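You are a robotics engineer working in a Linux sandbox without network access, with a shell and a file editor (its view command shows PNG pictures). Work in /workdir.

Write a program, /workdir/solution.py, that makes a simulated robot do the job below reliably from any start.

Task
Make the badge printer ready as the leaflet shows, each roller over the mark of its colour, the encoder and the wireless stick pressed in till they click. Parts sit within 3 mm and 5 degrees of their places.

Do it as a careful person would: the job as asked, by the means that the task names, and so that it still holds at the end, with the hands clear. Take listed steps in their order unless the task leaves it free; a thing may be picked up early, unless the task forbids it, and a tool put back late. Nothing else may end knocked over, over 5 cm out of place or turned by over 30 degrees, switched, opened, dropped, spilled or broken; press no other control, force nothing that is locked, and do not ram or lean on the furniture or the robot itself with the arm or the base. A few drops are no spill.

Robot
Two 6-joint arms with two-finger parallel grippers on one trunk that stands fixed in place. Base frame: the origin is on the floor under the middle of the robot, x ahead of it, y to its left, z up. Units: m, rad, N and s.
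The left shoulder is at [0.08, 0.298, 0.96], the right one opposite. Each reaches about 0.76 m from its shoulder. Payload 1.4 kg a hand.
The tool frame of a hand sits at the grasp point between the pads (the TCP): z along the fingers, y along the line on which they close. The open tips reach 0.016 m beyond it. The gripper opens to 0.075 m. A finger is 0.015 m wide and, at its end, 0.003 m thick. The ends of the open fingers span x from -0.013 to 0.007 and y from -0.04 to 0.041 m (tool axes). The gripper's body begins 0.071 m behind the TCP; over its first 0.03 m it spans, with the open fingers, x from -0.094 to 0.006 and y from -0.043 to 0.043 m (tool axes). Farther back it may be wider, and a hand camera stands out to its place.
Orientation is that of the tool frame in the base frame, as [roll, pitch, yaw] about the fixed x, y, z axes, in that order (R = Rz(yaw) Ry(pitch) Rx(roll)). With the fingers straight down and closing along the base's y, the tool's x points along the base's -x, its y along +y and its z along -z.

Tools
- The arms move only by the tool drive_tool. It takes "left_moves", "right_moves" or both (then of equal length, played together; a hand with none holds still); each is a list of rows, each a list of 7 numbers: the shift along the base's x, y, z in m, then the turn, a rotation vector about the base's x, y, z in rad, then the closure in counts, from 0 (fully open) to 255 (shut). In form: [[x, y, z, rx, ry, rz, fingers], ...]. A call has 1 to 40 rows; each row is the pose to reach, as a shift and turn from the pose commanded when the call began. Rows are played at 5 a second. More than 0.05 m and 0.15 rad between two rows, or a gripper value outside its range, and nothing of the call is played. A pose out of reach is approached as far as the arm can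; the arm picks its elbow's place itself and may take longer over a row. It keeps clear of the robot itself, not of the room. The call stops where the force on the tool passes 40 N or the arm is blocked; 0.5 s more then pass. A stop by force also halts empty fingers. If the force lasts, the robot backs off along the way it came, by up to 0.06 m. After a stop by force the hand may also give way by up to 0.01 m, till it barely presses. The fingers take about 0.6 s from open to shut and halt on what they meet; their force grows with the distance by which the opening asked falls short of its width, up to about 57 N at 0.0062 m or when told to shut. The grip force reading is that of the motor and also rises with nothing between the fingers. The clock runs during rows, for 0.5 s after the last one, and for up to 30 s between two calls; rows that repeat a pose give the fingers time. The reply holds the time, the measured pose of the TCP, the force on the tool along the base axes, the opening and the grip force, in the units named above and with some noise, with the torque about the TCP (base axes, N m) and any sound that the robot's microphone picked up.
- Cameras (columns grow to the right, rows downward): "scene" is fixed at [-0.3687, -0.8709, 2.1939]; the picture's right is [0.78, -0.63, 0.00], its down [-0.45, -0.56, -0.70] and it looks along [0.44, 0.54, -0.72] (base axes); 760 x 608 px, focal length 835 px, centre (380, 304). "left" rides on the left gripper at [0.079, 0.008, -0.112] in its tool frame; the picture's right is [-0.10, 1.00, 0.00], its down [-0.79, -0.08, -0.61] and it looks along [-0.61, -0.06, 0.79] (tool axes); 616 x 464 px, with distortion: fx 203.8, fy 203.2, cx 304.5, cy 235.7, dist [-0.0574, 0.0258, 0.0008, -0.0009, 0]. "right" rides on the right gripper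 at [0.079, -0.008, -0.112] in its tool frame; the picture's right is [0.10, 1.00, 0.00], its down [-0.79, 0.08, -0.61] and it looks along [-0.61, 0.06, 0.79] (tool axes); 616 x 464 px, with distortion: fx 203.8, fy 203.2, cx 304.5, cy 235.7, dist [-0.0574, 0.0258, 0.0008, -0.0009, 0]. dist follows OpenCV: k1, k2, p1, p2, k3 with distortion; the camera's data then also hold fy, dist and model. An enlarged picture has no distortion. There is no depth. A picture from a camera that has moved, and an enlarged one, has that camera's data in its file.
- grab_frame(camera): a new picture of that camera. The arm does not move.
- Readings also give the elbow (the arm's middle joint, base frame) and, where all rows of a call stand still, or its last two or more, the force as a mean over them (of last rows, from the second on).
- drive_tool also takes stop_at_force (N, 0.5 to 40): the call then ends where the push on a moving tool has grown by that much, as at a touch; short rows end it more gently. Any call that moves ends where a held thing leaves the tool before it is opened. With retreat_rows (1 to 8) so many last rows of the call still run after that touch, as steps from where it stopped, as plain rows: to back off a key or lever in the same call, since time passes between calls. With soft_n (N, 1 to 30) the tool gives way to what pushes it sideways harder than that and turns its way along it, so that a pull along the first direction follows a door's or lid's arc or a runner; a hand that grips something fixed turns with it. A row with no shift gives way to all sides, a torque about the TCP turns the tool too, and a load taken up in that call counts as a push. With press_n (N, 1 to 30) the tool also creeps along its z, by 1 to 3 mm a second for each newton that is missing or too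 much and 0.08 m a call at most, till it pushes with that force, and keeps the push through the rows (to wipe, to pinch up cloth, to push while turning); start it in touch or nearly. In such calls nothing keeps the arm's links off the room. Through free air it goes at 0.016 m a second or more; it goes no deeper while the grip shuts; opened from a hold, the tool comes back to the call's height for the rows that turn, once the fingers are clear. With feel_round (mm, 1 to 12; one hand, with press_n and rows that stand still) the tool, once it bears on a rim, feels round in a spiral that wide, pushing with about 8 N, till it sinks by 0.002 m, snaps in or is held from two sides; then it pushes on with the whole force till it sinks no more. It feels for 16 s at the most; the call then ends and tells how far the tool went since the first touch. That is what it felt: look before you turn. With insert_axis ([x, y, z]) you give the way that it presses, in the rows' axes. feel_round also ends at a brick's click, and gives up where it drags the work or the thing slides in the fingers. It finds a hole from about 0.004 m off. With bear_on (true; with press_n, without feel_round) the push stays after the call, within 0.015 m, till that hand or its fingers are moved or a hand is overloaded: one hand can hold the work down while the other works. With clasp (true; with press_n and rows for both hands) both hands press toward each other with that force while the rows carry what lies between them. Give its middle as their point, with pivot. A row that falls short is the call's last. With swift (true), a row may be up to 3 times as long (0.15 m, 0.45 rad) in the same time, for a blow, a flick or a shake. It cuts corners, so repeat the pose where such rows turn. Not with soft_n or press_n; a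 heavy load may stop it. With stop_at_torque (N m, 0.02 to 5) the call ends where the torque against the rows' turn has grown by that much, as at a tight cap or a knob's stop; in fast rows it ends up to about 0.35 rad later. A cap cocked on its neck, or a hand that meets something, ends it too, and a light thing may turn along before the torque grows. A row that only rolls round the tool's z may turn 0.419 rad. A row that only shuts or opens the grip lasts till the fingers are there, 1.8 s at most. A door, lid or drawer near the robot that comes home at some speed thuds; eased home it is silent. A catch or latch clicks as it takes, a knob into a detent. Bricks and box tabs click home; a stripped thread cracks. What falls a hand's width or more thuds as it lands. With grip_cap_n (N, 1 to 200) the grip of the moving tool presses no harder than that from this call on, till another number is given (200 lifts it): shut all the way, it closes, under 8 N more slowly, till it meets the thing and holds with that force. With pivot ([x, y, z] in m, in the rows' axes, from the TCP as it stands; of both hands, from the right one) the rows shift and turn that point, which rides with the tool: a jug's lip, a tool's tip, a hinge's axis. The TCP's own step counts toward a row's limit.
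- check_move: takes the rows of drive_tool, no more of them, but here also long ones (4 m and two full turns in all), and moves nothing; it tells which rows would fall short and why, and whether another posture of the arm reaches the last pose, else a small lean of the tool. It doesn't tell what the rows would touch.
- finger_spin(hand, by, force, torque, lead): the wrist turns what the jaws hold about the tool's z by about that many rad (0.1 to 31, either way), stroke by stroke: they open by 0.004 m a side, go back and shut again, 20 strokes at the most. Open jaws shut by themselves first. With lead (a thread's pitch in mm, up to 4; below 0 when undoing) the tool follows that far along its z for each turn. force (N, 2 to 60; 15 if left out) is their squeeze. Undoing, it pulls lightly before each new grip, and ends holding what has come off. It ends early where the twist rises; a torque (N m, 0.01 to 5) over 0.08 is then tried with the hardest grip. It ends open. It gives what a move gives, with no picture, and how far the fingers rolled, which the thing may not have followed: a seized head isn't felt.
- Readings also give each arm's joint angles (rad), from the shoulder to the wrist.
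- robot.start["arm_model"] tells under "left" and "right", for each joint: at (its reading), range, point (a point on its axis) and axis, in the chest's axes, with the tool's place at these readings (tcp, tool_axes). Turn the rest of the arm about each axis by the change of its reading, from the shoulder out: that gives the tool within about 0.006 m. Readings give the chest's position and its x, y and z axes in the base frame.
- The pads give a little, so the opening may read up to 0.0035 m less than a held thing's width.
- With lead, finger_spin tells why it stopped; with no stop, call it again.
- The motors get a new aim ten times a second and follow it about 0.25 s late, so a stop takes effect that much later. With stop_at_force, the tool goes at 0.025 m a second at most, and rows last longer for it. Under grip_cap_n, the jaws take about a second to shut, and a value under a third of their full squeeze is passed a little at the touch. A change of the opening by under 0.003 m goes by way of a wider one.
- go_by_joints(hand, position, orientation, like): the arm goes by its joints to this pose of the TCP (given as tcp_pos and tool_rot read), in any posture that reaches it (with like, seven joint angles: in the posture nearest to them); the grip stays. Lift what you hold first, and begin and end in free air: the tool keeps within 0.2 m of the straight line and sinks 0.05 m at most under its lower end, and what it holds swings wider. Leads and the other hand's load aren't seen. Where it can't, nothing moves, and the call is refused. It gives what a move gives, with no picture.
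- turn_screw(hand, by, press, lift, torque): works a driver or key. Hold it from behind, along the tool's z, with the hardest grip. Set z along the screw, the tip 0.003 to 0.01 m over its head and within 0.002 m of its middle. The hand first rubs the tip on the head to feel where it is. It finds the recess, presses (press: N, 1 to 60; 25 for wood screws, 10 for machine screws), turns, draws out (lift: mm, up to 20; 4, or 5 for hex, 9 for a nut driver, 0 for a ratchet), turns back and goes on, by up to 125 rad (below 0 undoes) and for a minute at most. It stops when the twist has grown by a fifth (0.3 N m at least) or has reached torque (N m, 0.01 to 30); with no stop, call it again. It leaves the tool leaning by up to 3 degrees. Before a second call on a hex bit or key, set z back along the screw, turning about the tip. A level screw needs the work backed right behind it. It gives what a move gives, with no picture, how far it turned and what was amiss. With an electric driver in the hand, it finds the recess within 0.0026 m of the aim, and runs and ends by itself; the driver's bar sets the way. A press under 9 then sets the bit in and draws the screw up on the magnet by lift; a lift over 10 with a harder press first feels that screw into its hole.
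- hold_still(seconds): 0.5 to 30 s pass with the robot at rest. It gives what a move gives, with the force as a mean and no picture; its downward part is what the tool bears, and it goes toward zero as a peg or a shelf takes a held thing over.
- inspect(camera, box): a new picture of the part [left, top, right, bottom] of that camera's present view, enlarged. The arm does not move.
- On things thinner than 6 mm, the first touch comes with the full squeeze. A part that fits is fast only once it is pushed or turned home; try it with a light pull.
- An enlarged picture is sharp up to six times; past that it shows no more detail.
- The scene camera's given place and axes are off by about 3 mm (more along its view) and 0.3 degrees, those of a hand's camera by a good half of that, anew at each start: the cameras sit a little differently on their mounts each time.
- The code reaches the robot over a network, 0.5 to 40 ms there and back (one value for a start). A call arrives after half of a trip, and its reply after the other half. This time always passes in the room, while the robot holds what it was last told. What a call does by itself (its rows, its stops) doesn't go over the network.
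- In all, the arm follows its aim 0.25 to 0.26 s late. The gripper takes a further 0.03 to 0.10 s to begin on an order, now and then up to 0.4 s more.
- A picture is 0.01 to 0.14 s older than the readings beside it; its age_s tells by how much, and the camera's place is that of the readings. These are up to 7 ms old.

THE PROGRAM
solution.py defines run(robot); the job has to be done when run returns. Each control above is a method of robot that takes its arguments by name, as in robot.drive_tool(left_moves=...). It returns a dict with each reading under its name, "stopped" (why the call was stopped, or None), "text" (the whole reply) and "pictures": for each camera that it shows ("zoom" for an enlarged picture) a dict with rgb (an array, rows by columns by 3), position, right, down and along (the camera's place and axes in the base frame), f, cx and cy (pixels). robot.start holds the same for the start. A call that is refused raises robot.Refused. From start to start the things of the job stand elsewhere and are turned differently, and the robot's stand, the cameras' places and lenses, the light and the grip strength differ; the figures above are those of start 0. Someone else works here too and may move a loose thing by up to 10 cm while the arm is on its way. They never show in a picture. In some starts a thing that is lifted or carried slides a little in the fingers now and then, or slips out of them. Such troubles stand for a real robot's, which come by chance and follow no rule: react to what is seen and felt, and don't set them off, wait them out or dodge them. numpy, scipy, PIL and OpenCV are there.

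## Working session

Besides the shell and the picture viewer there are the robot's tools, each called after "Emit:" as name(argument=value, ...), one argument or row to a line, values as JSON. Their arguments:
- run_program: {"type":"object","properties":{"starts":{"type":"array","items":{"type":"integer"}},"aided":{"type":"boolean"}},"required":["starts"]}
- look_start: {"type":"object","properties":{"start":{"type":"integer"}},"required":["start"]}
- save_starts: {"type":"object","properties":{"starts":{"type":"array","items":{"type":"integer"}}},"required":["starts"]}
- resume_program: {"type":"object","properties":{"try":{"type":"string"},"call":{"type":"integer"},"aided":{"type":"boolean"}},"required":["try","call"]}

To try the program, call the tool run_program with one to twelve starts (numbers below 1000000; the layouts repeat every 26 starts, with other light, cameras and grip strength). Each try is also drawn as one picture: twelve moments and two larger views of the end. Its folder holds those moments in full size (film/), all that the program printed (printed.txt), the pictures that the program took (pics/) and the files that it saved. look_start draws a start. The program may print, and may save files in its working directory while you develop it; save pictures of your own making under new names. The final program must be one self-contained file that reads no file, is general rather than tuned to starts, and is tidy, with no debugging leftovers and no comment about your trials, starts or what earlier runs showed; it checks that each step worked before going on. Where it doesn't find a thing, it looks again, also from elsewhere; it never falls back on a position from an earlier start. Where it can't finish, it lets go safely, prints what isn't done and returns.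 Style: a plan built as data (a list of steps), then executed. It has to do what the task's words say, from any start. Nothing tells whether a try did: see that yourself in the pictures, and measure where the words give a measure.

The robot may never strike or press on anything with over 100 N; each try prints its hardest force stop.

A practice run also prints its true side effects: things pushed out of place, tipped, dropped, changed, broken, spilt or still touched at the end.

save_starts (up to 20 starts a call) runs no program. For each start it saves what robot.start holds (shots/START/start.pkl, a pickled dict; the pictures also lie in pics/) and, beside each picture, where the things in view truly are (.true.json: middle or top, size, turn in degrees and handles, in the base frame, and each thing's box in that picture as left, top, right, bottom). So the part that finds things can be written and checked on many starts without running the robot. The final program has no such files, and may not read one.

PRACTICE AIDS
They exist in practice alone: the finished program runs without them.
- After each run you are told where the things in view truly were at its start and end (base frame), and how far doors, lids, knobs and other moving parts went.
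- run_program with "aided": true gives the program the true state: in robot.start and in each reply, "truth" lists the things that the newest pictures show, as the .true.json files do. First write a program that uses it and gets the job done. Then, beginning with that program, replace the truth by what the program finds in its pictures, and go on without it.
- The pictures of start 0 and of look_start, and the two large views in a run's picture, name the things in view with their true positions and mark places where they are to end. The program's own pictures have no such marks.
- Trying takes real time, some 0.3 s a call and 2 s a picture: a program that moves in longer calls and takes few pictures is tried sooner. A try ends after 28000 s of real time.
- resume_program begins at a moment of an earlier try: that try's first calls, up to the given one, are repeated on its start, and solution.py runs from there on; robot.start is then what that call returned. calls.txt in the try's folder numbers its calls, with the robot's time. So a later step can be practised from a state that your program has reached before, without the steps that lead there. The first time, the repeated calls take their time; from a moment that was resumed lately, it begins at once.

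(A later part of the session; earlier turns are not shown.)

```bash
cd /workdir/dev; cat src/d_things.py src/e_motion.py
```

```text
# ---------------------------------------------------------------- the things of the job
# All measures in mm. The printer's x points away from its front, its y to the catcher's end.
# A part has the printer's axes when it is in place; its origin is the middle of its bottom.

DECK = 62
HOPPER_Y, CATCHER_Y, ROLLER_Y, SOCKET_X = -131, 130, 26, -48


def tray(half_x, half_y, height, wall, floor, paint):
    return ([box(half_x, half_y, (0, floor), paint)]
            + [box(x, half_y, (0, height), paint) for x in both((half_x - wall, half_x))]
            + [box(half_x, y, (0, height), paint) for y in both((half_y - wall, half_y))])


def bearings(half_y, notch_y, foot, floor, top, paint):
    """Two walls, each with two bevelled notches for the rollers' axles."""
    a, b, bevel = notch_y - 3.5, notch_y + 3.5, top - 4.1
    middle = [(-a, foot), (a, foot), (a, bevel), (a - 2.9, top), (2.9 - a, top), (-a, bevel)]
    end = np.array([(b, foot), (half_y, foot), (half_y, top), (b + 2.9, top), (b, bevel)])
    return [solid for x in both((30.5, 37.1)) for solid in
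            [Solid(outline, 0, x, paint) for outline in (middle, end, end * (-1, 1))]
            + [box(x, y, (foot, floor), paint) for y in both((a, b))]]


def printer_solids():
    solids = [box(66, 188, (5.6, 56.7), "beige", fillet=6), box(62, 184, (56.7, DECK), "deck", fillet=1.5)]
    solids += [box(26, y, (DECK, DECK + 0.2), paint) for y, paint in zip(both((20, 32)), ("red", "blue"))]
    solids += rim(0, 0, 43.7, 73.6, 2.7, (DECK, DECK + 6.1), (1.5, 3), "black")
    solids += rim(0, 0, 15.3, 9.3, 2.1, (DECK, DECK + 7), (1.2, 2), "grey")
    solids += rim(0, HOPPER_Y, 30.5, 47, 3.2, (DECK, DECK + 9), (2, 4), "grey")
    solids += rim(0, CATCHER_Y, 30.5, 48.5, 3.1, (DECK, DECK + 7), (2, 4), "teal")
    solids += rim(SOCKET_X, CATCHER_Y, 2.6, 6.4, 3, (DECK, DECK + 9), (1, 1), "steel")
    solids += bearings(46, ROLLER_Y, DECK, DECK + 10, DECK + 23, "grey")
    lips = (DECK, DECK + 38)
    for side, y in zip((1, -1), both((56, 68.7))):
        solids += [box(29.4, y, (DECK, DECK + 27), "grey"), Solid(lip(65.4, 3.3, lips, (2.2, 5), side), 0, span(32.7), "grey")]
        solids += [Solid(lip(29.4, 3.3, lips, (2.2, 5), s), 1, y, "grey") for s in (1, -1)]
    solids += [box((-66.2, -66), (-60, 140), (16.8, 46.3), "black"), box((-66.35, -66), (-24, 29), (22.5, 41), "olive")]
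    return solids + [box((-66.2, -66), (-93.9 - 9 * k, -90.1 - 9 * k), (19.7, 43.7), "black") for k in range(8)]


def roller_solids(radius, paint):
    return [rod(0, (0, 0), radius, 28, paint), rod(0, (0, 0), 3, 38, "steel", 8)]


def cassette_solids():
    ribbon = [((-9.5, 9.5), "cyan")] + [(y, "yellow") for y in both((9.5, 28.5))] + [(y, "pink") for y in both((28.5, 36))]
    return (tray(29, 65, 28, 2.5, 1.5, "black") + [box(25.2, y, (1.5, 2), paint) for y, paint in ribbon]
            + [rod(0, (y, 15), 12, 26.5, "purple") for y in (48, -48)])


def hopper_solids():
    return ([box(30, 46.4, (0, 3), "slate")] + [box(30, y, (0, 52), "slate") for y in both((44.4, 46.4))]
            + [box(x, y, (0, 52), "slate") for x in both((28, 30)) for y in both((15.3, 46.4))])


def holds(axis, width, xs, ys, zs, cost=0.0, slews=(), banks=()):
    """Places where the pads may meet a part, closing along one of its axes; the first cost least.

    At need the pads may be off its faces by some degrees, about the upright (slew) or the level (bank)."""
    skews = list(product(*([0] + [side * angle for angle in angles for side in (1, -1)] for angles in (slews, banks))))[1:]
    return [(np.array([x, y, z]) * MM, axis, width * MM, cost + 0.15 * ((xs.index(x) + 1) // 2 + (ys.index(y) + 1) // 2 + zs.index(z)), skews)
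            for x in xs for y in ys for z in zs]


def face(half_x, half_y, z, *paints, y=0):
    """A level rectangle by which a thing can be spotted, and the thing's stance."""
    return np.array([0, y, z]) * MM, np.array([half_x, half_y]) * MM, paints, np.eye(4)


def flank(shape, paints, stance):
    """The face that the pieces of some paints turn upward in some stance."""
    corners = carry(stance, np.concatenate([s.corners for s in shape.solids if PAINT_NAMES[s.paint] in paints]))
    low, high = corners.min(0), corners.max(0)
    return np.r_[(low + high)[:2] / 2, high[2]], (high - low)[:2] / 2, paints, stance


class Thing:
    """Something in the room, the parts that it holds and, once it has been seen, its pose and that sighting's merit."""

    def __init__(self, name, solids, faces, load=(), bulk=None):
        self.name, self.shape, self.faces = name, Shape(solids), faces
        self.block = Shape([box(*zip(self.shape.low / MM, self.shape.high / MM), "table")])
        self.outline, self.bulk = self.block.edges[:, :3], bulk or self.block
        about = self.bulk.edges[:, :3] - self.bulk.middle
        self.core = self.bulk.middle + np.r_[about * (1, 1, 0.4), about * 0.4]
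        self.load = {part: frame(np.array(place) * MM) for part, place in load}
        self.pose, self.merit, self.fell_at = None, 0.0, None

    def loaded(self):
        """The shape and the faces of the thing together with what it holds."""
        places = {part: place if part.pose is None else inv(self.pose) @ part.pose for part, place in self.load.items()}
        solids = [solid.moved(place) for part, place in places.items() for solid in part.shape.solids]
        faces = [(carry(place, centre), *rest) for part, place in places.items() for centre, *rest in part.faces]
        return Shape(self.shape.solids + solids) if solids else self.shape, self.faces + faces

    def correct(self, step):
        if self.pose is not None:
            self.pose = self.pose @ nudge(step)


class Part(Thing):
    """A thing to be fitted to another, and its weight (N).

    It meets its guides at some height over its seat, which catch it from some distance,
    it may be let go at some heights, it may take some force to click, and it may be stood on end or tumble."""

    def __init__(self, name, solids, top, weight, base, place, guide, catch, grips,
                 drops=(0, 3), click=0, stances=(0,), tumbles=False):
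        super().__init__(name, solids, [top])
        self.weight, self.base, self.place = weight, base, frame(np.array(place) * MM)
        self.guide, self.catch, self.drops = guide * MM, catch * MM, np.array(drops) * MM
        self.holds, self.click, self.stances, self.tumbles = grips, click, spin(0, np.radians(stances)), tumbles
        self.handled, self.misses, self.shoves, self.skids, self.bad_holds = False, 0, 0, 0, []

    def seat(self):
        return self.base.pose @ self.place

    def fall(self):
        """From now on the part may lie on other things or, unless it is flat or round, on its side."""
        if self.fell_at is None and self.tumbles:
            sides = np.array([spin(axis, np.pi / 2) for axis in (0, 1)])
            self.faces = self.faces + [flank(self.shape, self.faces[0][2], stance) for stance in sides]
            self.stances = np.concatenate([self.stances, sides])
        self.fell_at = self.pose[:3, 3]


def make_parts(printer):
    knob, wall = dict(slews=(10, 20, 30, 40), banks=(10,)), dict(cost=0.5, slews=(10, 20, 30), banks=(10, 20, 30))
    hopper = Part("hopper", hopper_solids(), face(30, 46.4, 52, "slate"), 0.8, printer, (0, HOPPER_Y, DECK), 9, 2.2,
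                  holds(0, 60, (0,), (31, -31), (38,), cost=0.3)
                  + holds(1, 2, (0, 15, -15), (45.4, -45.4), (40,), cost=0.5)
                  + holds(1, 31.1, (27, -27), (30.85, -30.85), (40,), cost=1.5, slews=(10, 20)), tumbles=True)
    return [
        Part("feed roller", roller_solids(11, "red"), face(28, 11, 0, "red"),
             0.3, printer, (0, ROLLER_Y, DECK + 13), 13, 2.4,
             holds(1, 22, (0, 8, -8), (0,), (2, 3.5)) + holds(0, 56, (0,), (0, 4, -4), (10, 11.5), cost=1.5)),
        Part("cleaning roller", roller_solids(8, "blue"), face(28, 8, 0, "blue"),
             0.2, printer, (0, -ROLLER_Y, DECK + 13), 13, 2.4,
             holds(1, 16, (0, 8, -8), (0,), (1.5, 3)) + holds(0, 56, (0,), (0, 4, -4), (9.5, 11), cost=1.5)),
        Part("encoder", [box(15, 9, (0, 20), "yellow")], face(15, 9, 20, "yellow"), 0.1, printer, (0, 0, DECK), 7, 1.3,
             holds(1, 18, (0,), (0,), (17, 19), **knob) + holds(0, 30, (0,), (0,), (17, 19), **knob),
             click=10, tumbles=True),
        Part("ribbon cassette", cassette_solids(), face(29, 65, 28, "purple", "yellow", "cyan"),
             0.8, printer, (0, 0, DECK + 27), 11, 2.2,
             holds(0, 58, (0,), (0, 20, -20, 38, -38), (17,))
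             + holds(1, 29, (0, 12, -12), (50.5, -50.5), (17,), cost=1.0)),
        Part("hood", [box(43, 73, (0, 62), "teal"), box(7, 28, (59, 80), "black", fillet=3)], face(43, 73, 62, "teal"),
             1.6, printer, (0, 0, DECK), 38, 2.2,
             holds(1, 56, (0,), (0,), (72,)) + holds(0, 14, (0,), (0, 12, -12, 20, -20), (72,), **knob)),
        hopper,
        Part("card stack", [box(27, 43, (0, 20), "white")], face(27, 43, 20, "white"), 1.2, hopper, (0, 0, 3), 49, 1.1,
             holds(0, 54, (0,), (0, 8, -8, 18, -18, 30, -30), (15.5, 18), slews=(9, 18), banks=(10,))
             + holds(2, 20, (12, -12), (0, 20, -20), (10,), cost=1.0),
             drops=(24, 30, 36, 42), stances=(0, 90, -90), tumbles=True),
        Part("card weight", [box(26, 41, (0, 8), "gold"), box(5, 14, (6, 20), "gold", fillet=1.5)], face(26, 41, 8, "gold"),
             2.9, hopper, (0, 0, 23), 29, 1.8,
             holds(1, 28, (0,), (0,), (17.5,), **knob) + holds(0, 10, (0,), (0,), (17.5,), **knob), drops=(0, 6, 12)),
        Part("hopper lid", [box(27.5, 43.9, (0, 6), "teal"), box(30, 46.4, (6, 8.5), "teal"),
                            box(5, 18, (6.5, 23), "black", fillet=2)], face(30, 46.4, 8.5, "teal"),
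             0.5, hopper, (0, 0, 46), 6, 1.1, holds(1, 36, (0,), (0,), (18,), **knob) + holds(0, 10, (0,), (0,), (18,), **knob)),
        Part("catcher", tray(30, 48, 28, 2.6, 2.5, "beige"), face(30, 48, 28, "beige"),
             0.4, printer, (0, CATCHER_Y, DECK), 7, 2.2,
             holds(0, 60, (0,), (0, 18, -18, 34, -34), (19,))
             + holds(1, 2.6, (0, 15, -15), (46.7, -46.7), (19, 25), **wall)
             + holds(0, 2.6, (28.7, -28.7), (0, 18, -18, 32, -32), (19, 25), **wall)),
        Part("wireless stick", [box(4.5, 9, (9, 38), "orange", fillet=1), box(2.25, 6, (0, 9), "steel")],
             face(4.5, 9, 38, "orange"), 0.1, printer, (SOCKET_X, CATCHER_Y, DECK), 9, 1.3,
             holds(1, 18, (0,), (0,), (28, 33)) + holds(0, 9, (0,), (0,), (28, 33))
             + holds(1, 18, (5, -5), (0,), (28, 33), cost=1.5), click=17, stances=(90, -90), tumbles=True),
    ]


def make_holders(parts):
    return [
        Thing("roller rest", [box(42, 46, (0, 4), "wood")] + bearings(44, 24, 4, 14, 24, "wood"), [face(42, 46, 4, "wood")],
              [(parts["feed roller"], (0, -24, 17)), (parts["cleaning roller"], (0, 24, 17))]),
        Thing("stick stand", [box(16.5, 14.3, (0, 10), "wood")] + rim(0, 0, 2.6, 6.4, 5.1, (10, 18.5), (2, 2), "wood"),
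              [face(16.5, 14.3, 10, "wood")], [(parts["wireless stick"], (0, 0, 10))]),
    ]


def make_printer():
    return Thing("printer", printer_solids(), [face(26, 6, DECK, "red", y=ROLLER_Y), face(26, 6, DECK, "blue", y=-ROLLER_Y)],
                 bulk=Shape([box(66, 188, (0, DECK), "beige")]))


def make_leaflet():
    return Thing("leaflet", [Solid([(-96, 0), (-92, 0), (60, 263), (56, 265)], 1, span(210), "white")], [])


# ---------------------------------------------------------------- what is known, and how well

JITTER = spread(0.15, 0.08)


class Belief:
    """The doubts about the arms' errors and about the things' poses, as one covariance."""

    def __init__(self):
        self.covariance, self.slots = np.zeros((0, 0)), {}

    def renew(self, member, covariance):
        """Gives a member a doubt of its own, unrelated to the others."""
        if member not in self.slots:
            size = len(self.covariance)
            self.slots[member] = np.arange(size, size + len(covariance))
            self.covariance = np.pad(self.covariance, (0, len(covariance)))
        self.fade(member, 0.0, covariance)

    def fade(self, member, keep, covariance):
        """Keeps a share of a member's last unknowns, and adds new doubt to them."""
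        slots = self.slots[member][-len(covariance):]
        self.covariance[slots] *= np.reshape(keep, (-1, 1))
        self.covariance[:, slots] *= keep
        self.covariance[np.ix_(slots, slots)] += covariance

    def tie(self, thing, carrier):
        """Adds to a thing's doubt that of the thing which carries it."""
        mixing = np.eye(len(self.covariance))
        mixing[np.ix_(self.slots[thing], self.slots[carrier])] = adjoint(inv(thing.pose) @ carrier.pose)
        self.covariance = mixing @ self.covariance @ mixing.T

    def effects(self, arm, pose, thing=None):
        """How the unknowns move a pose, or the thing at it, in its own axes, as an arm's camera sees it."""
        rows = np.zeros((6, len(self.covariance)))
        rows[:, self.slots[arm]] = -adjoint(inv(pose)) @ arm.effects()
        if thing:
            rows[:, self.slots[thing]] = np.eye(6)
        return rows

    def doubt(self, arm, pose, thing=None):
        rows = self.effects(arm, pose, thing)
        return rows @ self.covariance @ rows.T + JITTER

    def learn(self, arm, thing, fit):
        """Takes in a fit that began from the present pose and doubt of a thing."""
        doubt = self.doubt(arm, thing.pose, thing)
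        gain = self.covariance @ self.effects(arm, thing.pose, thing).T @ inv(doubt)
        self.covariance -= gain @ (doubt - inv(inv(doubt) + fit.information)) @ gain.T
        self.covariance = (self.covariance + self.covariance.T) / 2
        seen, noise = inv(arm.tool) @ fit.pose, JITTER @ inv(doubt) @ offset(thing.pose, fit.pose)
        for rest in (0, noise):
            step = gain @ (offset(thing.pose, arm.tool @ seen) - rest)
            for member, slots in self.slots.items():
                member.correct(step[slots])


# ---------------------------------------------------------------- moving an arm

# Each joint sticks until its aim leads by some angle, and its link has some play against its motor.
STICKING = np.array([0.48, 1.55, 0.95, 0.75, 0.85, 0.9]) * DEG
PLAY = np.array([0.13, 0.06, 0.06, 0.07, 0.12, 0.08]) * DEG
SCATTER = np.array([0.1, 0.2, 0.22, 0.16, 0.14, 0.16]) * DEG
LEAST_STEP = 0.1 * DEG
STIFFNESS = np.array([80.0, 80, 80, 11, 11, 11])
FOLDED = np.array([50, 0, 100, 68, 0, 0]) * DEG
LEAST_BEND, LEANS = 16 * DEG, np.arange(0, 30, 0.25) * DEG
LEFT_OVER = spread(0.9, 0.22)
GRIP_FORCE = 30
LIFT = 0.035


def directions(steps):
    """The way that each joint goes in each step; a run too short to be made counts as standing still."""
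    runs = np.cumsum(np.diff(steps >= 0, axis=0, prepend=True), axis=0)
    totals = np.array([np.bincount(run, step)[run] for run, step in zip(runs.T, steps.T)]).T
    return np.sign(totals) * (np.abs(totals) > LEAST_STEP)


class Trouble(Exception):
    """Something did not come off, but may be tried again."""


class Lost(Trouble):
    """A part is neither in the hand nor where it should be."""


class Stuck(Exception):
    """There is no way to go on."""


class Arm:
    """An arm with its camera. Joint angles are those of the links, short of their constant errors."""

    def __init__(self, robot, name, belief):
        self.robot, self.name, self.side, self.belief = robot, name, SIDES[name], belief
        self.shoulder = frame(SHOULDER * (1, self.side, 1))
        self.aim = self.reading(robot.start)
        self.motors = postures(self.side, self.aim)
        self.lens, self.grey = robot.start["pictures"][name], None
        self.mount = inv(self.aim) @ camera_pose(self.lens)
        self.sticking, self.sag = STICKING.copy(), np.zeros(6)
        self.gap = self.opening = self.grip = FULL_GAP
        self.held = self.hold = self.first_hold = self.hold_doubt = self.lack = None
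        self.heard, self.angles, self.adrift = "", robot.start[name + "_joint angles"], False
        # Six errors each: the shoulder's pose, the joints' zeros, what is left at the tool, the links' play.
        self.errors = np.zeros(24)
        belief.renew(self, np.diag(np.r_[np.diag(spread(4, 0.5)), np.full(6, 2 * DEG) ** 2, np.diag(LEFT_OVER), PLAY ** 2]))
        self.correct(0)

    def call(self, control, **arguments):
        try:
            return getattr(self.robot, control)(**arguments)
        except self.robot.Refused as refusal:
            raise Trouble(f"{control} was refused: {refusal}") from refusal

    def reading(self, reply):
        return frame(reply[self.name + "_tcp_pos"], from_angles(reply[self.name + "_tool_rot"]))

    def correct(self, step):
        self.errors += step
        self.root = self.shoulder @ nudge(self.errors[:6]) @ inv(self.shoulder)
        self.joints = self.motors + self.errors[18:]
        self.tool = self.frames(self.joints)[-1]
        if self.held:
            self.held.pose = self.tool @ self.hold

    def frames(self, joints):
        frames = [self.root @ pose for pose in links(self.side, joints + self.errors[6:12])]
        return frames[:6] + [frames[6] @ nudge(self.errors[12:18])]

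    def joints_for(self, tools):
        return postures(self.side, inv(self.root) @ tools @ inv(nudge(self.errors[12:18]))) - self.errors[6:12]

    def effects(self):
        frames = self.frames(self.joints)
        return np.c_[adjoint(self.shoulder), twists(frames), adjoint(frames[-1]), twists(frames)]

    def take_in(self, reply, brisk=False):
        """Follows the readings. The further the arm has gone, the less is known about its small errors."""
        motors = postures(self.side, self.reading(reply))
        keep = np.repeat([np.exp(-norm(motors - self.motors) / (60 * DEG)), 0.0 if brisk else 0.65], 6)
        self.errors[12:] *= keep
        self.belief.fade(self, keep, np.diag((1 - keep ** 2) * np.r_[np.diag(LEFT_OVER), PLAY ** 2]))
        self.motors, self.gap = motors, max(reply[self.name + "_finger_gap"], 0.0)
        self.heard, self.angles = self.heard + reply["text"], reply[self.name + "_joint angles"]
        self.correct(0)

    # -- seeing

    def body(self):
        return [(fingers(round(self.gap / MM)), self.tool), (HAND_BODY, self.tool)]

    def picture(self, box):
        picture = self.call("inspect", camera=self.name, box=[int(v) for v in box])["pictures"]["zoom"]
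        return View(picture, self.tool @ self.mount, self.grey)

    def picture_of(self, points, margin=12):
        """An enlarged picture that holds some points."""
        local = carry(inv(self.tool @ self.mount), points)
        slopes = local[:, :2] / np.maximum(local[:, 2:], 0.03)
        pixels = slopes * self.lens["f"] + (self.lens["cx"], self.lens["cy"])
        size = np.array(self.lens["rgb"].shape[1::-1])
        low, high = np.clip([pixels.min(0) - margin, pixels.max(0) + margin], 0.1 * size, 0.9 * size)
        half = max(np.max((high - low) / size), 0.18) * size / 2
        middle = np.clip((low + high) / 2, half, size - half)
        return self.picture([*(middle - half), *(middle + half)])

    def find_fingers(self):
        """Finds out how the camera sits on the hand."""
        shape = fingers(round(self.gap / MM))
        view = self.picture_of(carry(self.tool, shape.corners[shape.corners[:, 2] > -0.02]), 25)
        fit = align([view], shape, self.tool, 2 * spread(1.7, 0.05), [(HAND_BODY, self.tool)])
        if fit.quality > 0.25:
            self.mount = inv(fit.pose) @ self.tool @ self.mount

    # -- keeping clear

    def room(self, joints, gap, obstacles, load=None, least=0.0):
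        """For some postures, the share of their wanted room that the hand, its load and the forearm have."""
        frames, balls = self.frames(joints), hand_balls(round(gap / MM))
        if load is not None:
            balls = np.r_[balls, np.c_[load, np.zeros((len(load), 2))]]
        forearm = np.array([(0, 0, FOREARM * share, 0.036, 0.015) for share in (0.4, 0.6, 0.8, 1)])
        points = np.concatenate([carry_each(frames[6], balls[:, :3]), carry_each(frames[2], forearm[:, :3])], -2)
        balls = np.r_[balls, forearm]
        return room(points, balls[:, 3], np.maximum(balls[:, 4], least), obstacles)

    def reach(self, tool):
        """The posture for a pose of the tool, which leans outward if that is needed to keep the elbow bent."""
        place, joints = tool[:3, 3], self.joints_for(tool)
        if joints[2] < LEAST_BEND:
            axis = unit(np.cross(self.shoulder[:3, 3] - place, tool[:3, :3] @ TOOL_OFFSET))
            leaning = self.joints_for(np.array([frame(place, turn(lean * axis) @ tool[:3, :3]) for lean in LEANS]))
            joints = leaning[np.argmax(np.minimum(leaning[:, 2], LEAST_BEND))]
        return np.clip(joints, JOINT_LOW + 2.5 * DEG, JOINT_HIGH - 2.5 * DEG)

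    def line(self, start, end):
        """Postures along a straight line of the tool."""
        way = np.r_[end[:3, 3] - start[:3, 3], unturn(end[:3, :3] @ start[:3, :3].T)]
        shares = np.linspace(0, 1, int(norm(way[:3]) / 0.005) + 2)
        return np.array([self.reach(frame(start[:3, 3] + s * way[:3], turn(s * way[3:]) @ start[:3, :3])) for s in shares])

    def travel(self, goal, obstacles):
        """Goes up, across and down to a pose of the tool, no higher than it takes to keep clear."""
        if self.adrift:
            self.find_aim()
        load = carry(self.hold, self.held.outline) if self.held else None
        gap = max(self.gap, self.opening)
        points = np.r_[hand_balls(round(gap / MM))[:, :3], np.zeros((0, 3)) if load is None else load]
        routes = []
        for level, fold in [(z, 0) for z in np.arange(0.77, 0.94, 0.02)] + [(z, f) for f in (0.3, 0.6, 1) for z in (0.86, 0.92)]:
            up, down = (self.line(pose, shifted(pose, UP * max(level - carry(pose, points)[:, 2].min(), 0)))
                        for pose in (self.tool, goal))
            stops = np.array([up[-1], up[-1], down[-1], down[-1]])
            stops[1:3, 1:5] += fold * (FOLDED[1:5] - stops[1:3, 1:5])
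            across = np.concatenate([np.linspace(a, b, int(norm(b - a) / 0.04) + 2) for a, b in zip(stops, stops[1:])])
            routes.append((self.room(across, gap, obstacles, load, 0.025).min(), np.r_[up, across, down[::-1]]))
            if routes[-1][0] >= 1:
                break
        share, route = max(routes, key=lambda option: option[0])
        if share < 0.1:
            raise Trouble("there is no free way")
        self.follow(route, 0.028)
        self.adapt()

    def fold(self, obstacles):
        folded = FOLDED * (self.side, 1, 1, 1, 1, 1)
        if norm(self.joints - folded) > 0.1:
            self.travel(self.frames(folded)[-1], obstacles)

    # -- driving

    def go_to(self, pose):
        """Goes through free air to a pose as the readings give it."""
        self.call("go_by_joints", hand=self.name, position=pose[:3, 3].tolist(), orientation=to_angles(pose),
                  like=list(self.angles))
        self.aim, self.adrift = pose, False
        self.take_in(self.call("hold_still", seconds=0.8), brisk=True)

    def find_aim(self):
        """A stop leaves the motors' aim unknown; this sets it anew, a little higher up."""
        self.follow(self.line(self.tool, shifted(self.tool, UP * LIFT)), 0.008)
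        with suppress(Trouble):
            self.go_to(self.aim)

    def drive(self, aims, brisk=False, **options):
        """Plays aims for the motors, in as many rows and calls as that takes."""
        poses = [self.aim]
        for pose in links(self.side, np.array(aims))[-1]:
            start, way = poses[-1], offset(poses[-1], pose)
            count = int(max(norm(way[:3]) / 0.045, norm(way[3:]) / 0.12)) + 1
            poses += [start @ nudge(way * k / count) for k in range(1, count)] + [pose]
        closure = int(round(255 * (1 - self.opening / FULL_GAP)))
        poses = poses[1:]
        while poses:
            rows = np.array([[*(pose[:3, 3] - self.aim[:3, 3]), *unturn(pose[:3, :3] @ self.aim[:3, :3].T)] for pose in poses[:40]])
            rows = rows[np.maximum.accumulate(norm(rows[:, 3:], axis=1)) < 2.0]
            reply = self.call("drive_tool", **{self.name + "_moves": [row + [closure] for row in rows.tolist()]}, **options)
            self.aim, poses = poses[len(rows) - 1], poses[len(rows):]
            if reply["stopped"]:
                self.aim, self.adrift, poses, brisk = self.reading(reply), True, [], True
            self.take_in(reply, brisk)
        if self.held and (self.gap < 0.5 * self.grip or "left the tool" in reply["text"]):
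            raise Lost("it slipped out of the fingers")
        if reply["stopped"]:
            raise Trouble(reply["stopped"])

    def bearing(self, joints, force):
        """The lead of the aim with which the hand's load, or else its pads, can push with some force."""
        frames = self.frames(joints)
        point = carry(frames[-1] @ self.hold, self.held.shape.middle) if self.held else carry(frames[-1], PAD)
        return twists(frames).T @ np.r_[force, np.cross(point, force)] / STIFFNESS

    def follow(self, route, pace, push=None, urge=0.0):
        """Goes along postures at some metres a row, leading each joint by its friction, and relaxes there.

        It may push with some force at the end. Tells by how much each joint fell short."""
        places = links(self.side, route)[-1][:, :3, 3]
        lengths = np.maximum(norm(np.diff(places, axis=0), axis=1), 0.25 * norm(np.diff(route, axis=0), axis=1))
        marks = np.r_[0, np.cumsum(lengths + 1e-9)]
        count = int(marks[-1] / pace + 2 + 2 * (marks[-1] > 2 * pace))
        speeds = np.minimum(np.minimum(np.arange(1, count + 1) / 2, np.arange(count, 0, -1) ** 1.5 / 6), 1)
        path = np.array([np.interp(np.cumsum(speeds) / speeds.sum() * marks[-1], marks, joint) for joint in route.T]).T
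        ways = directions(np.diff(path, axis=0, prepend=[self.joints]))
        motors, aims = self.motors, []
        for joints, way in zip(path, ways):
            motors = np.where(way, joints - self.errors[18:], motors)
            reach = norm((links(self.side, joints)[-1] - self.shoulder)[:2, 3])
            rest = motors + self.sag - (0, 0.6 * DEG * reach, 0, 0, 0, 0)
            if self.held:
                rest = rest + self.bearing(joints, UP * self.held.weight)
            aims.append(rest + way * (self.sticking * (1, 0.3 + 1.72 * reach, 1, 1, 1, 1) + urge))
        aims += aims[-1:] * 2
        if push is not None:
            aims += [aims[-1] + share * self.bearing(path[-1], push) for share in (0.3, 0.6, 0.85, 1, 1, 1, 0.5)]
        self.drive(aims + [rest], pace > 0.015)
        short = np.clip((motors - self.motors) * ways[-1], -0.6 * DEG, 0.6 * DEG)
        self.lack = (short + urge * np.abs(ways[-1]), ways[-1], pace < 0.015)
        return short

    def adapt(self):
        """Learns friction and sag from the last move, which met nothing."""
        needed, way, slow = self.lack
        self.sag = np.clip(self.sag + 0.2 * needed * way, -0.6 * DEG, 0.6 * DEG)
        self.sticking = np.clip(self.sticking + 0.15 * needed * slow, 0.6 * STICKING, 1.6 * STICKING)

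    def glide(self, goal):
        self.follow(self.line(self.tool, goal), 0.008)
        self.adapt()

    def drag(self, goal, force):
        """Glides to a pose while the fingertips push with some force."""
        sag, self.sag = self.sag, self.sag + self.bearing(self.joints, force)
        try:
            self.follow(self.line(self.tool, goal), 0.004)
        finally:
            self.sag = sag

    def motions(self, focus):
        """How each joint moves a frame on the tool, in that frame's axes."""
        return adjoint(inv(self.tool @ focus)) @ twists(self.frames(self.joints))

    def settle(self, goal, focus, measure, tries=4):
        """Brings a frame on the tool near a pose, by some measure of the miss, moving as few joints as will do."""
        urge = np.zeros(6)
        for _ in range(tries):
            miss, effects = measure @ offset(self.tool @ focus, goal), measure @ self.motions(focus)
            options = []
            for chosen in product((0, 1), repeat=6):
                used = effects * chosen
                step = np.linalg.solve(used.T @ used + np.eye(6) / (4 * DEG) ** 2, used.T @ miss)
                if np.all(np.abs(step[np.flatnonzero(chosen)]) > LEAST_STEP):
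                    options.append((np.sum((miss - used @ step) ** 2) + np.sum((used * SCATTER) ** 2), step))
            step = min(options, key=lambda option: option[0])[1]
            if norm(miss) < 1 or not step.any():
                break
            urge += 0.35 * self.follow(np.array([self.joints, self.joints + step]), 0.005, urge=urge)
            self.adapt()

    def set_fingers(self, opening):
        self.opening = opening
        self.drive([postures(self.side, self.aim)] * (3 if opening else 7), grip_cap_n=GRIP_FORCE)
```

```bash
cd /workdir/dev; cat src/f_plan.py src/f_shove.py
```

```text
# ---------------------------------------------------------------- choosing grasps

HALF_TURN = spin(2, np.pi)
DETOUR, AWKWARD = 2.5, 4.0
PICK_SPARES, PLACE_SPARES = (0.018, 0.012, 0.008), (0.009, 0.005, 0.003)
HAND_CORNERS = np.array([(-96, 43, -62), (-96, -43, -62), (100, 20, -112), (100, -20, -112), (0, 0, 16)]) * MM


def awkwardness(arm, tools, lift):
    """The cost of the arm's postures at some poses of the tool, and of lifting it from there."""
    steep, camera_low = -tools[..., 2, 2], -tools[..., 2, 0]
    fair = (steep > -0.1) & (np.min(tools[..., 2, :3] @ HAND_CORNERS.T, -1) + tools[..., 2, 3] > TABLE)
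    cost = np.where(fair, 1.5 * (1 - steep) + np.clip(camera_low - 0.5, 0, None), np.inf)
    cost[fair] += np.maximum(*(strain(arm.joints_for(frame(UP * height) @ tools[fair])) for height in (0, lift)))
    return cost


def jaws(tools, skin):
    """Where the fingers of some tools would meet the skin of a part, along their y."""
    local = carry_each(inv(tools).astype(np.float32), skin) / MM
    x, y, z = np.moveaxis(local, -1, 0)
    between = (z < FINGER[-1, 0] - 1) & (x < FINGER[-1, 2]) & (x > np.interp(z, FINGER[:, 0], FINGER[:, 1])) & (np.abs(y) < 38)
    return np.array([np.where(between, side * y, -99).max(1) for side in (1, -1)]) * MM


class Grasps:
    """Ways to grip a part, and their costs. Of each there is the tool's pose in the part's axes and the width
    between the pads, first as they meet it and then once it has turned flat against them."""

    def __init__(self, rows):
        self.met, self.met_widths, self.held, self.held_widths, self.costs = (np.array(column) for column in zip(*rows))

    @classmethod
    def of(cls, part, arms=()):
        """The grasps that meet a part's faces squarely, and slewed or banked ones that suit some arms where it is.

        Those cost more that are like a hold with which the part did not go in."""
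        tilts = spin(1, np.arange(-90, 91, 5) * DEG) @ np.diag([-1.0, 1, -1, 1]) @ frame(-PAD)
        rows = []
        for point, axis, width, cost, skews in part.holds:
            towards = spin(1, (axis == 2) * np.sign(point[0]) * np.pi / 2)
            squares = frame(point) @ towards @ spin(2, np.array([0, np.pi]) + (axis != 1) * np.pi / 2)[:, None]
            held = (squares @ tilts).reshape(-1, 4, 4)
            rows += [(tool, width, tool, width, cost) for tool in held]
            if arms and skews:
                slews, banks = np.transpose(skews)[..., None, None]
                met = (squares @ spin(2, slews * DEG) @ spin(0, banks * DEG) @ tilts).reshape(-1, 4, 4)
                costs = np.repeat(cost + 0.8 + np.abs(slews) / 20 + np.abs(banks) / 8, len(held))
                totals = costs + np.min([awkwardness(arm, part.pose @ met, LIFT) for arm in arms], 0)
                chosen = np.argsort(totals)[:min(np.isfinite(totals).sum(), 600)]
                rows += [(met[k] @ frame((0, (a - b) / 2, 0)), max(round(a + b, 3), width) + 0.001, held[k % len(held)], width, costs[k])
                         for k, a, b in zip(chosen, *jaws(met[chosen], part.shape.skin(point, 0.05)))
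                         if 0.8 * width < a + b < FULL_GAP - 0.007]
        grasps = cls(rows)
        for bad in part.bad_holds:
            grasps.costs += DETOUR * np.exp(-norm(np.abs(grasps.held[:, :3, 2]) - np.abs(bad[2, :3]), axis=1) / 0.5)
        return grasps


class Station:
    """A pose at which an arm takes or leaves a part, and what each grasp costs there; at a seat, how far the part falls."""

    def __init__(self, arm, part, grasps, pose, obstacles, taking, cost=0.0, drop=None):
        self.arm, self.part, self.grasps, self.pose, self.obstacles, self.drop = arm, part, grasps, pose, obstacles, drop
        if taking:
            self.tools, self.widths, self.spares, self.own = pose @ grasps.met, grasps.met_widths, PICK_SPARES, [(part.shape, pose)]
        else:
            self.tools, self.widths, self.spares, self.own = pose @ grasps.held, grasps.held_widths, PLACE_SPARES, []
        self.costs = cost + awkwardness(arm, self.tools, LIFT if drop is None else part.guide + 0.012 - drop)
        self.gaps = np.zeros(len(self.costs))

    def roofed(self, chosen, gap):
        """Whether the part lies over a fingertip in some grasps, so that the hand cannot come and go from above."""
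        eye = self.pose[:3, 3] + 3 * UP
        rays = carry_each(self.tools[chosen], PAD + np.outer((0.5, -0.5), (0, gap, 0))).reshape(-1, 3) - eye
        return np.any((cast([(self.part.shape, self.pose)], eye, unit(rays))[0] < norm(rays, axis=1)).reshape(-1, 2), 1)

    def examine(self, chosen):
        """Adds the cost of crowding to some grasps, and settles how wide their fingers open."""
        chosen = chosen[(self.gaps[chosen] == 0) & np.isfinite(self.costs[chosen])]
        for width in set(self.widths[chosen]):
            some = chosen[self.widths[chosen] == width]
            gaps, joints = np.minimum(width + np.array(self.spares), FULL_GAP), self.arm.joints_for(self.tools[some])
            shares = np.minimum([self.arm.room(joints, gap, self.obstacles + self.own) for gap in gaps],
                                self.arm.room(joints, width, self.obstacles))
            tried = np.where(shares > 0.25, 4 * (1 - shares) ** 2, np.inf) + 0.15 * np.arange(len(gaps))[:, None]
            self.costs[some] += np.where(self.roofed(some, gaps[0] + 0.003), np.inf, tried.min(0))
            self.gaps[some] = gaps[tried.argmin(0)]


class Move:
    """One carrying of a part between two stations, with the grasp that suits both best."""

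    def __init__(self, source, target, bound=np.inf):
        self.source, self.target, self.arm, grasps = source, target, source.arm, source.grasps
        while True:
            costs = grasps.costs + source.costs + target.costs
            order = np.argsort(costs)[:20]
            best, self.cost = order[0], costs[order[0]]
            if self.cost >= bound:
                self.cost = np.inf
                break
            if source.gaps[best] and target.gaps[best]:
                break
            order = order[costs[order] < bound]
            source.examine(order)
            target.examine(order[np.isfinite(source.costs[order])])
        self.met, self.held, self.gap = grasps.met[best], grasps.held[best], source.gaps[best]
        self.met_width, self.held_width = grasps.met_widths[best], grasps.held_widths[best]


def best_move(sources, targets, bound=np.inf):
    best = None
    for source in sources:
        for target in targets:
            if target.arm is source.arm:
                move = Move(source, target, bound)
                if move.cost < bound:
                    best, bound = move, move.cost
    return best


def seat_stations(arms, part, grasps, obstacles):
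    """The part at its seat, either way round, or a little above to be let fall into it."""
    return [Station(arm, part, grasps, shifted(part.seat() @ flip, UP * drop), obstacles, False, 0.3 * rank, drop)
            for rank, drop in enumerate(part.drops) for arm in arms for flip in (np.eye(4), HALF_TURN)]


def freedom(part, poses, things, ground, caution=1.0):
    """For poses on the table, all in one stance, the share of its wanted room that a part has; none far from the other things."""
    low, high = part.shape.low, part.shape.high
    outline = np.array(list(product(*(np.linspace(a, b, int((b - a) / 0.02) + 2) for a, b in zip(low, high)))))
    heights = carry(poses[0], outline)[:, 2]
    outlines = carry_each(poses, outline[heights < heights.min() + MM]) + UP * 1.002
    blocks = [(thing.block, shifted(thing.pose, UP)) for thing in things if thing is not part]
    edge = cv2.convexHull(ground.astype(np.float32))[:, 0]
    inward = unit((np.roll(edge, -1, 0) - edge) @ [[0, 1], [-1, 0]])
    among = np.all(outlines.mean(1)[:, :2] @ inward.T - np.sum(edge * inward, 1) > 0.6 * caution * norm(high[:2]), 1)
    return np.where(among, room(outlines, 0.0, 0.018 * caution, blocks), -np.inf)


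def free_spots(part, things, ground):
    """Poses among some points known to be on the table where a part can be set down."""
    places = list(product(*(np.arange(low, high, 0.025) for low, high in zip(ground.min(0), ground.max(0)))))
    found = []
    for stance in part.stances:
        height = TABLE - carry(stance, part.shape.corners)[:, 2].min()
        poses = np.array([frame((x, y, height)) for x, y in places])[:, None] @ spin(2, np.arange(16) * np.pi / 8) @ stance
        poses = poses.reshape(-1, 4, 4)
        found.append(poses[freedom(part, poses, things, ground) >= 1])
    return np.concatenate(found)


def plan_move(part, arms, things, ground):
    """The best move toward the seat: straight there, or to a spot on the table for a new grasp."""
    obstacles = [(thing.shape, thing.pose) for thing in things if thing is not part]
    best, bound = None, np.inf
    square = Grasps.of(part)
    for askew in (False, True):
        grasps = Grasps.of(part, arms) if askew else square
        sources = [Station(arm, part, grasps, part.pose, obstacles, True) for arm in arms]
        best = best_move(sources, seat_stations(arms, part, grasps, obstacles), bound) or best
        bound = best.cost if best else np.inf
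        if bound > DETOUR + 0.5:
            seats = seat_stations(arms, part, square, obstacles)
            best = detour(part, sources, seats, obstacles, free_spots(part, things, ground), bound) or best
        bound = best.cost if best else np.inf
        if bound < AWKWARD:
            break
    return best


def hope(stations, spots):
    """For each of some spots, the least cost that a move between it and one of the stations may have."""
    least, grasps = np.full(len(spots), np.inf), stations[0].grasps
    for arm in dict.fromkeys(station.arm for station in stations):
        own = [station for station in stations if station.arm is arm]
        for station in own:
            station.examine(np.argsort(grasps.costs + station.costs)[:1500])
        costs = grasps.costs + np.min([np.where(station.gaps, station.costs, np.inf) for station in own], 0)
        order = np.argsort(costs)[:np.isfinite(costs).sum()]
        firsts = np.unique(np.round(grasps.held[order, :3, :3], 2) + 0.0, axis=0, return_index=True)[1]
        for k in order[np.sort(firsts)[:70]]:
            least = np.minimum(least, costs[k] + awkwardness(arm, spots @ grasps.held[k], LIFT))
    return least


def detour(part, sources, seats, obstacles, spots, bound):
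    """The best move to one of some spots from which the part can go on to its seat; its cost is that of both."""
    extra = DETOUR + 0.5 * norm(spots[:, :3, 3] - part.pose[:3, 3], axis=1)
    hopes, best = extra + hope(seats, spots), None
    spots, extra, hopes = (column[hopes < bound] for column in (spots, extra, hopes))
    hopes += hope(sources, spots)
    for count, n in enumerate(np.argsort(hopes)[:400]):
        if hopes[n] >= bound - count / 200:
            break
        onward = best_move([Station(source.arm, part, seats[0].grasps, spots[n], obstacles, True)
                            for source in sources], seats, bound - extra[n])
        there = onward and best_move(sources, [Station(source.arm, part, source.grasps, spots[n], obstacles, False)
                                               for source in sources], bound - extra[n] - onward.cost)
        if there:
            best = there
            best.cost = bound = extra[n] + there.cost + onward.cost
    return best


def plan_release(arm, things, ground, wanted, to_seat):
    """Where an arm can best leave a part as it holds it: at the seat if asked to, or else on the table near a pose.

    A part that has swung in the fingers may be set down on its edge, with the hand as it was when it took it."""
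    part = arm.held
    present, first = (Grasps([(inv(hold), arm.gap) * 2 + (0.0,)]) for hold in (arm.hold, arm.first_hold))
    obstacles = [(thing.shape, thing.pose) for thing in things if thing is not part]

    def best(stations):
        for station in stations:
            station.examine(np.zeros(1, int))
        return min((station for station in stations if np.isfinite(station.costs[0])), key=lambda s: s.costs[0], default=None)

    def on_table(grasps):
        spots = free_spots(part, things, ground)
        costs = 10 * norm(spots[:, :2, 3] - wanted[:2, 3], axis=1) + 3 * norm(spots[:, :3, :3] - wanted[:3, :3], axis=(1, 2))
        order = np.argsort(costs + awkwardness(arm, spots @ grasps.held[0], LIFT))[:200]
        return best([Station(arm, part, grasps, spots[n], obstacles, False, costs[n]) for n in order])

    return to_seat and best(seat_stations([arm], part, present, obstacles)) or on_table(present) or on_table(first)


# ---------------------------------------------------------------- shoving what no grasp reaches

STAND_OFF, TIPPING, EASY, HARD = 0.008, 0.7, 3.5, 12.0
FINGER_EDGES = np.array([(np.interp(z, FINGER[:, 0], FINGER[:, k]), side * np.interp(z, FINGER[:, 0], FINGER[:, 4]), z)
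                         for z in range(-30, 17, 2) for k in (1, 2) for side in (1, -1)]) * MM
LEANINGS = np.array([hand_rotation(*np.radians(angles))
                     for angles in product(range(-45, 46, 15), range(0, 71, 5), range(-120, 121, 30))])


def can_take(part, pose, grasps, arms, obstacles, bound):
    """Whether a part can be taken at a pose for less than some cost."""
    for arm in arms:
        station = Station(arm, part, grasps, pose, obstacles, True)
        costs = grasps.costs + station.costs
        order = np.argsort(costs)[:np.sum(costs < bound)]
        for chosen in np.split(order, (20, 200)):
            station.examine(chosen)
            if np.any(grasps.costs[chosen] + station.costs[chosen] < bound):
                return True
    return False


class Shove:
    """A straight stroke of the shut fingers, in a part's axes. They press on its top or reach some depth down its side."""

    def __init__(self, part, point, way, depth=0.0):
        self.point, self.way, self.depth = point, way, depth
        self.start = -unit(way) * STAND_OFF if depth else UP * 0.003
        self.poses = [np.eye(4)]
        for _ in range(6):
            step, lever = way @ self.poses[-1][:3, :3] / 6, point * (1, 1, 0) * bool(depth)
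            twist = np.cross(lever, step) / (lever @ lever + norm(part.shape.high[:2]) ** 2)
            self.poses.append(self.poses[-1] @ nudge(np.r_[step - np.cross(twist, lever), twist]))
        self.poses = np.array(self.poses)

    @classmethod
    def of(cls, part):
        """Drags that do not tip a part, and pushes where its sides are high enough."""
        def height(point):
            return max(1 - part.shape.cast(point + UP, -UP[None])[0][0], 0)

        half, axes, found = part.shape.high[:2], np.eye(3), []
        for share, way in product((0, 0.4, -0.4), spin(2, np.arange(12) * np.pi / 6)[:, :3, 0]):
            point = axes[half.argmax()] * share * half.max()
            if np.all(np.abs(point + TIPPING * height(point) * way)[:2] < half):
                found += [cls(part, point + UP * height(point), length * way) for length in (0.03, 0.07)]
        for axis, side, share in product((0, 1), (1, -1), (0, 0.7, -0.7)):
            point = axes[axis] * side * half[axis] + axes[1 - axis] * share * half[1 - axis]
            top = height(point * 0.98)
            if top > 0.015:
                found.append(cls(part, point + UP * 0.008, -side * axes[axis] * min(1.5 * half.max(), 0.04), top - 0.008))
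        return found

    def best_tool(self, part, pose, arms, obstacles):
        """The cost, the arm and the pose of its tool, in the part's axes, that suit the stroke best."""
        at, before, way, options = carry(pose, self.point), pose[:3, :3] @ self.start, pose[:3, :3] @ self.way, []
        for arm in arms:
            outward = at - arm.shoulder[:3, 3]
            tools = np.tile(np.eye(4), (len(LEANINGS), 1, 1))
            tools[:, :3, :3] = turn(UP * np.arctan2(outward[1], outward[0])) @ LEANINGS
            points = carry_each(tools, FINGER_EDGES)
            lowest = points[..., 2].min(1)
            heights = points[..., 2] - lowest[:, None]
            lead = np.where(heights < self.depth, points @ unit(way), -1) if self.depth else -heights
            touching = lead > lead.max(1)[:, None] - MM
            tools[:, :3, 3] = at - np.c_[np.sum(points * touching[..., None], 1)[:, :2] / touching.sum(1)[:, None], lowest]
            costs = np.maximum(*(awkwardness(arm, frame(shift) @ tools, LIFT) for shift in (before, way)))
            costs[tools[:, :3, 2] @ unit(way) < (-0.3 if self.depth else -1)] = np.inf
            shares = np.ones(len(tools))
            for shift, own in ((before, [(part.shape, pose)]), (way + UP * 0.003, []), (way / 2 + UP * 0.003, [])):
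                fair = np.isfinite(costs) & (shares > 0.4)
                if fair.any():
                    joints = arm.joints_for(frame(shift) @ tools[fair])
                    shares[fair] = np.minimum(shares[fair], arm.room(joints, 0, obstacles + own))
            costs = np.where(shares > 0.4, costs + 6 * (1 - shares) ** 2, np.inf)
            options.append((costs.min(), arm, inv(pose) @ tools[costs.argmin()]))
        return min(options, key=lambda option: option[0])


def plan_shove(part, arms, things, ground, later):
    """The first of the fewest shoves that leave a part easy to take among the obstacles of a later time."""
    def strokes(poses, goals):
        turns = np.arcsin(np.minimum(np.abs(np.sum(poses[:, None, :3, 0] * goals[:, :3, 1], -1)), 1))
        return np.hypot(norm(poses[:, None, :3, 3] - goals[:, :3, 3], axis=-1) / 0.04, turns / 0.25).min(1)

    def easy(pose):
        return can_take(part, pose, grasps, arms, later, EASY)

    grasps, shoves, spots = Grasps.of(part), Shove.of(part), free_spots(part, things, ground)
    spots = spots[(spots[:, 2, 2] > 0.9) & (spots[:, 0, 0] > -0.01)]
    goals = np.array(list(islice(filter(easy, spots[np.argsort(strokes(spots, part.pose[None]))[:800]]), 25)))
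    if not len(goals) or not shoves or part.pose[2, 2] < 0.99 or part.pose[2, 3] > TABLE + 0.015:
        return None
    obstacles = [(thing.shape, thing.pose) for thing in things if thing is not part]
    paths, queue, steps, seen = np.array([shove.poses for shove in shoves]), [], [], set()

    def branch(pose, cost, first):
        ends = pose @ paths[:, -1]
        shares = freedom(part, (pose @ paths).reshape(-1, 4, 4), things, ground, 0.4).reshape(len(paths), -1)
        free = shares[:, 2:].min(1) >= max(shares[0, 0] - 0.1, -0.5)
        for k, rest in zip(np.flatnonzero(free), strokes(ends[free], goals)):
            spent = cost + 1 + (0 if shoves[k].depth else 0.5 * part.skids)
            heappush(queue, (spent + 2 * rest, len(steps)))
            steps.append((spent, pose, shoves[k], first))

    branch(part.pose, 0, None)
    for _ in range(3000):
        if not queue:
            break
        cost, pose, shove, first = steps[heappop(queue)[1]]
        end = pose @ shove.poses[-1]
        cell = tuple(np.round(np.r_[end[:2, 3] / 0.015, heading(end) / 0.12]))
        if cell not in seen:
            effort, arm, tool = shove.best_tool(part, pose, arms, obstacles)
            if np.isfinite(effort):
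                seen.add(cell)
                if easy(end):
                    return first or (shove, arm, tool)
                branch(end, cost + effort / 5, first or (shove, arm, tool))
    return None
```

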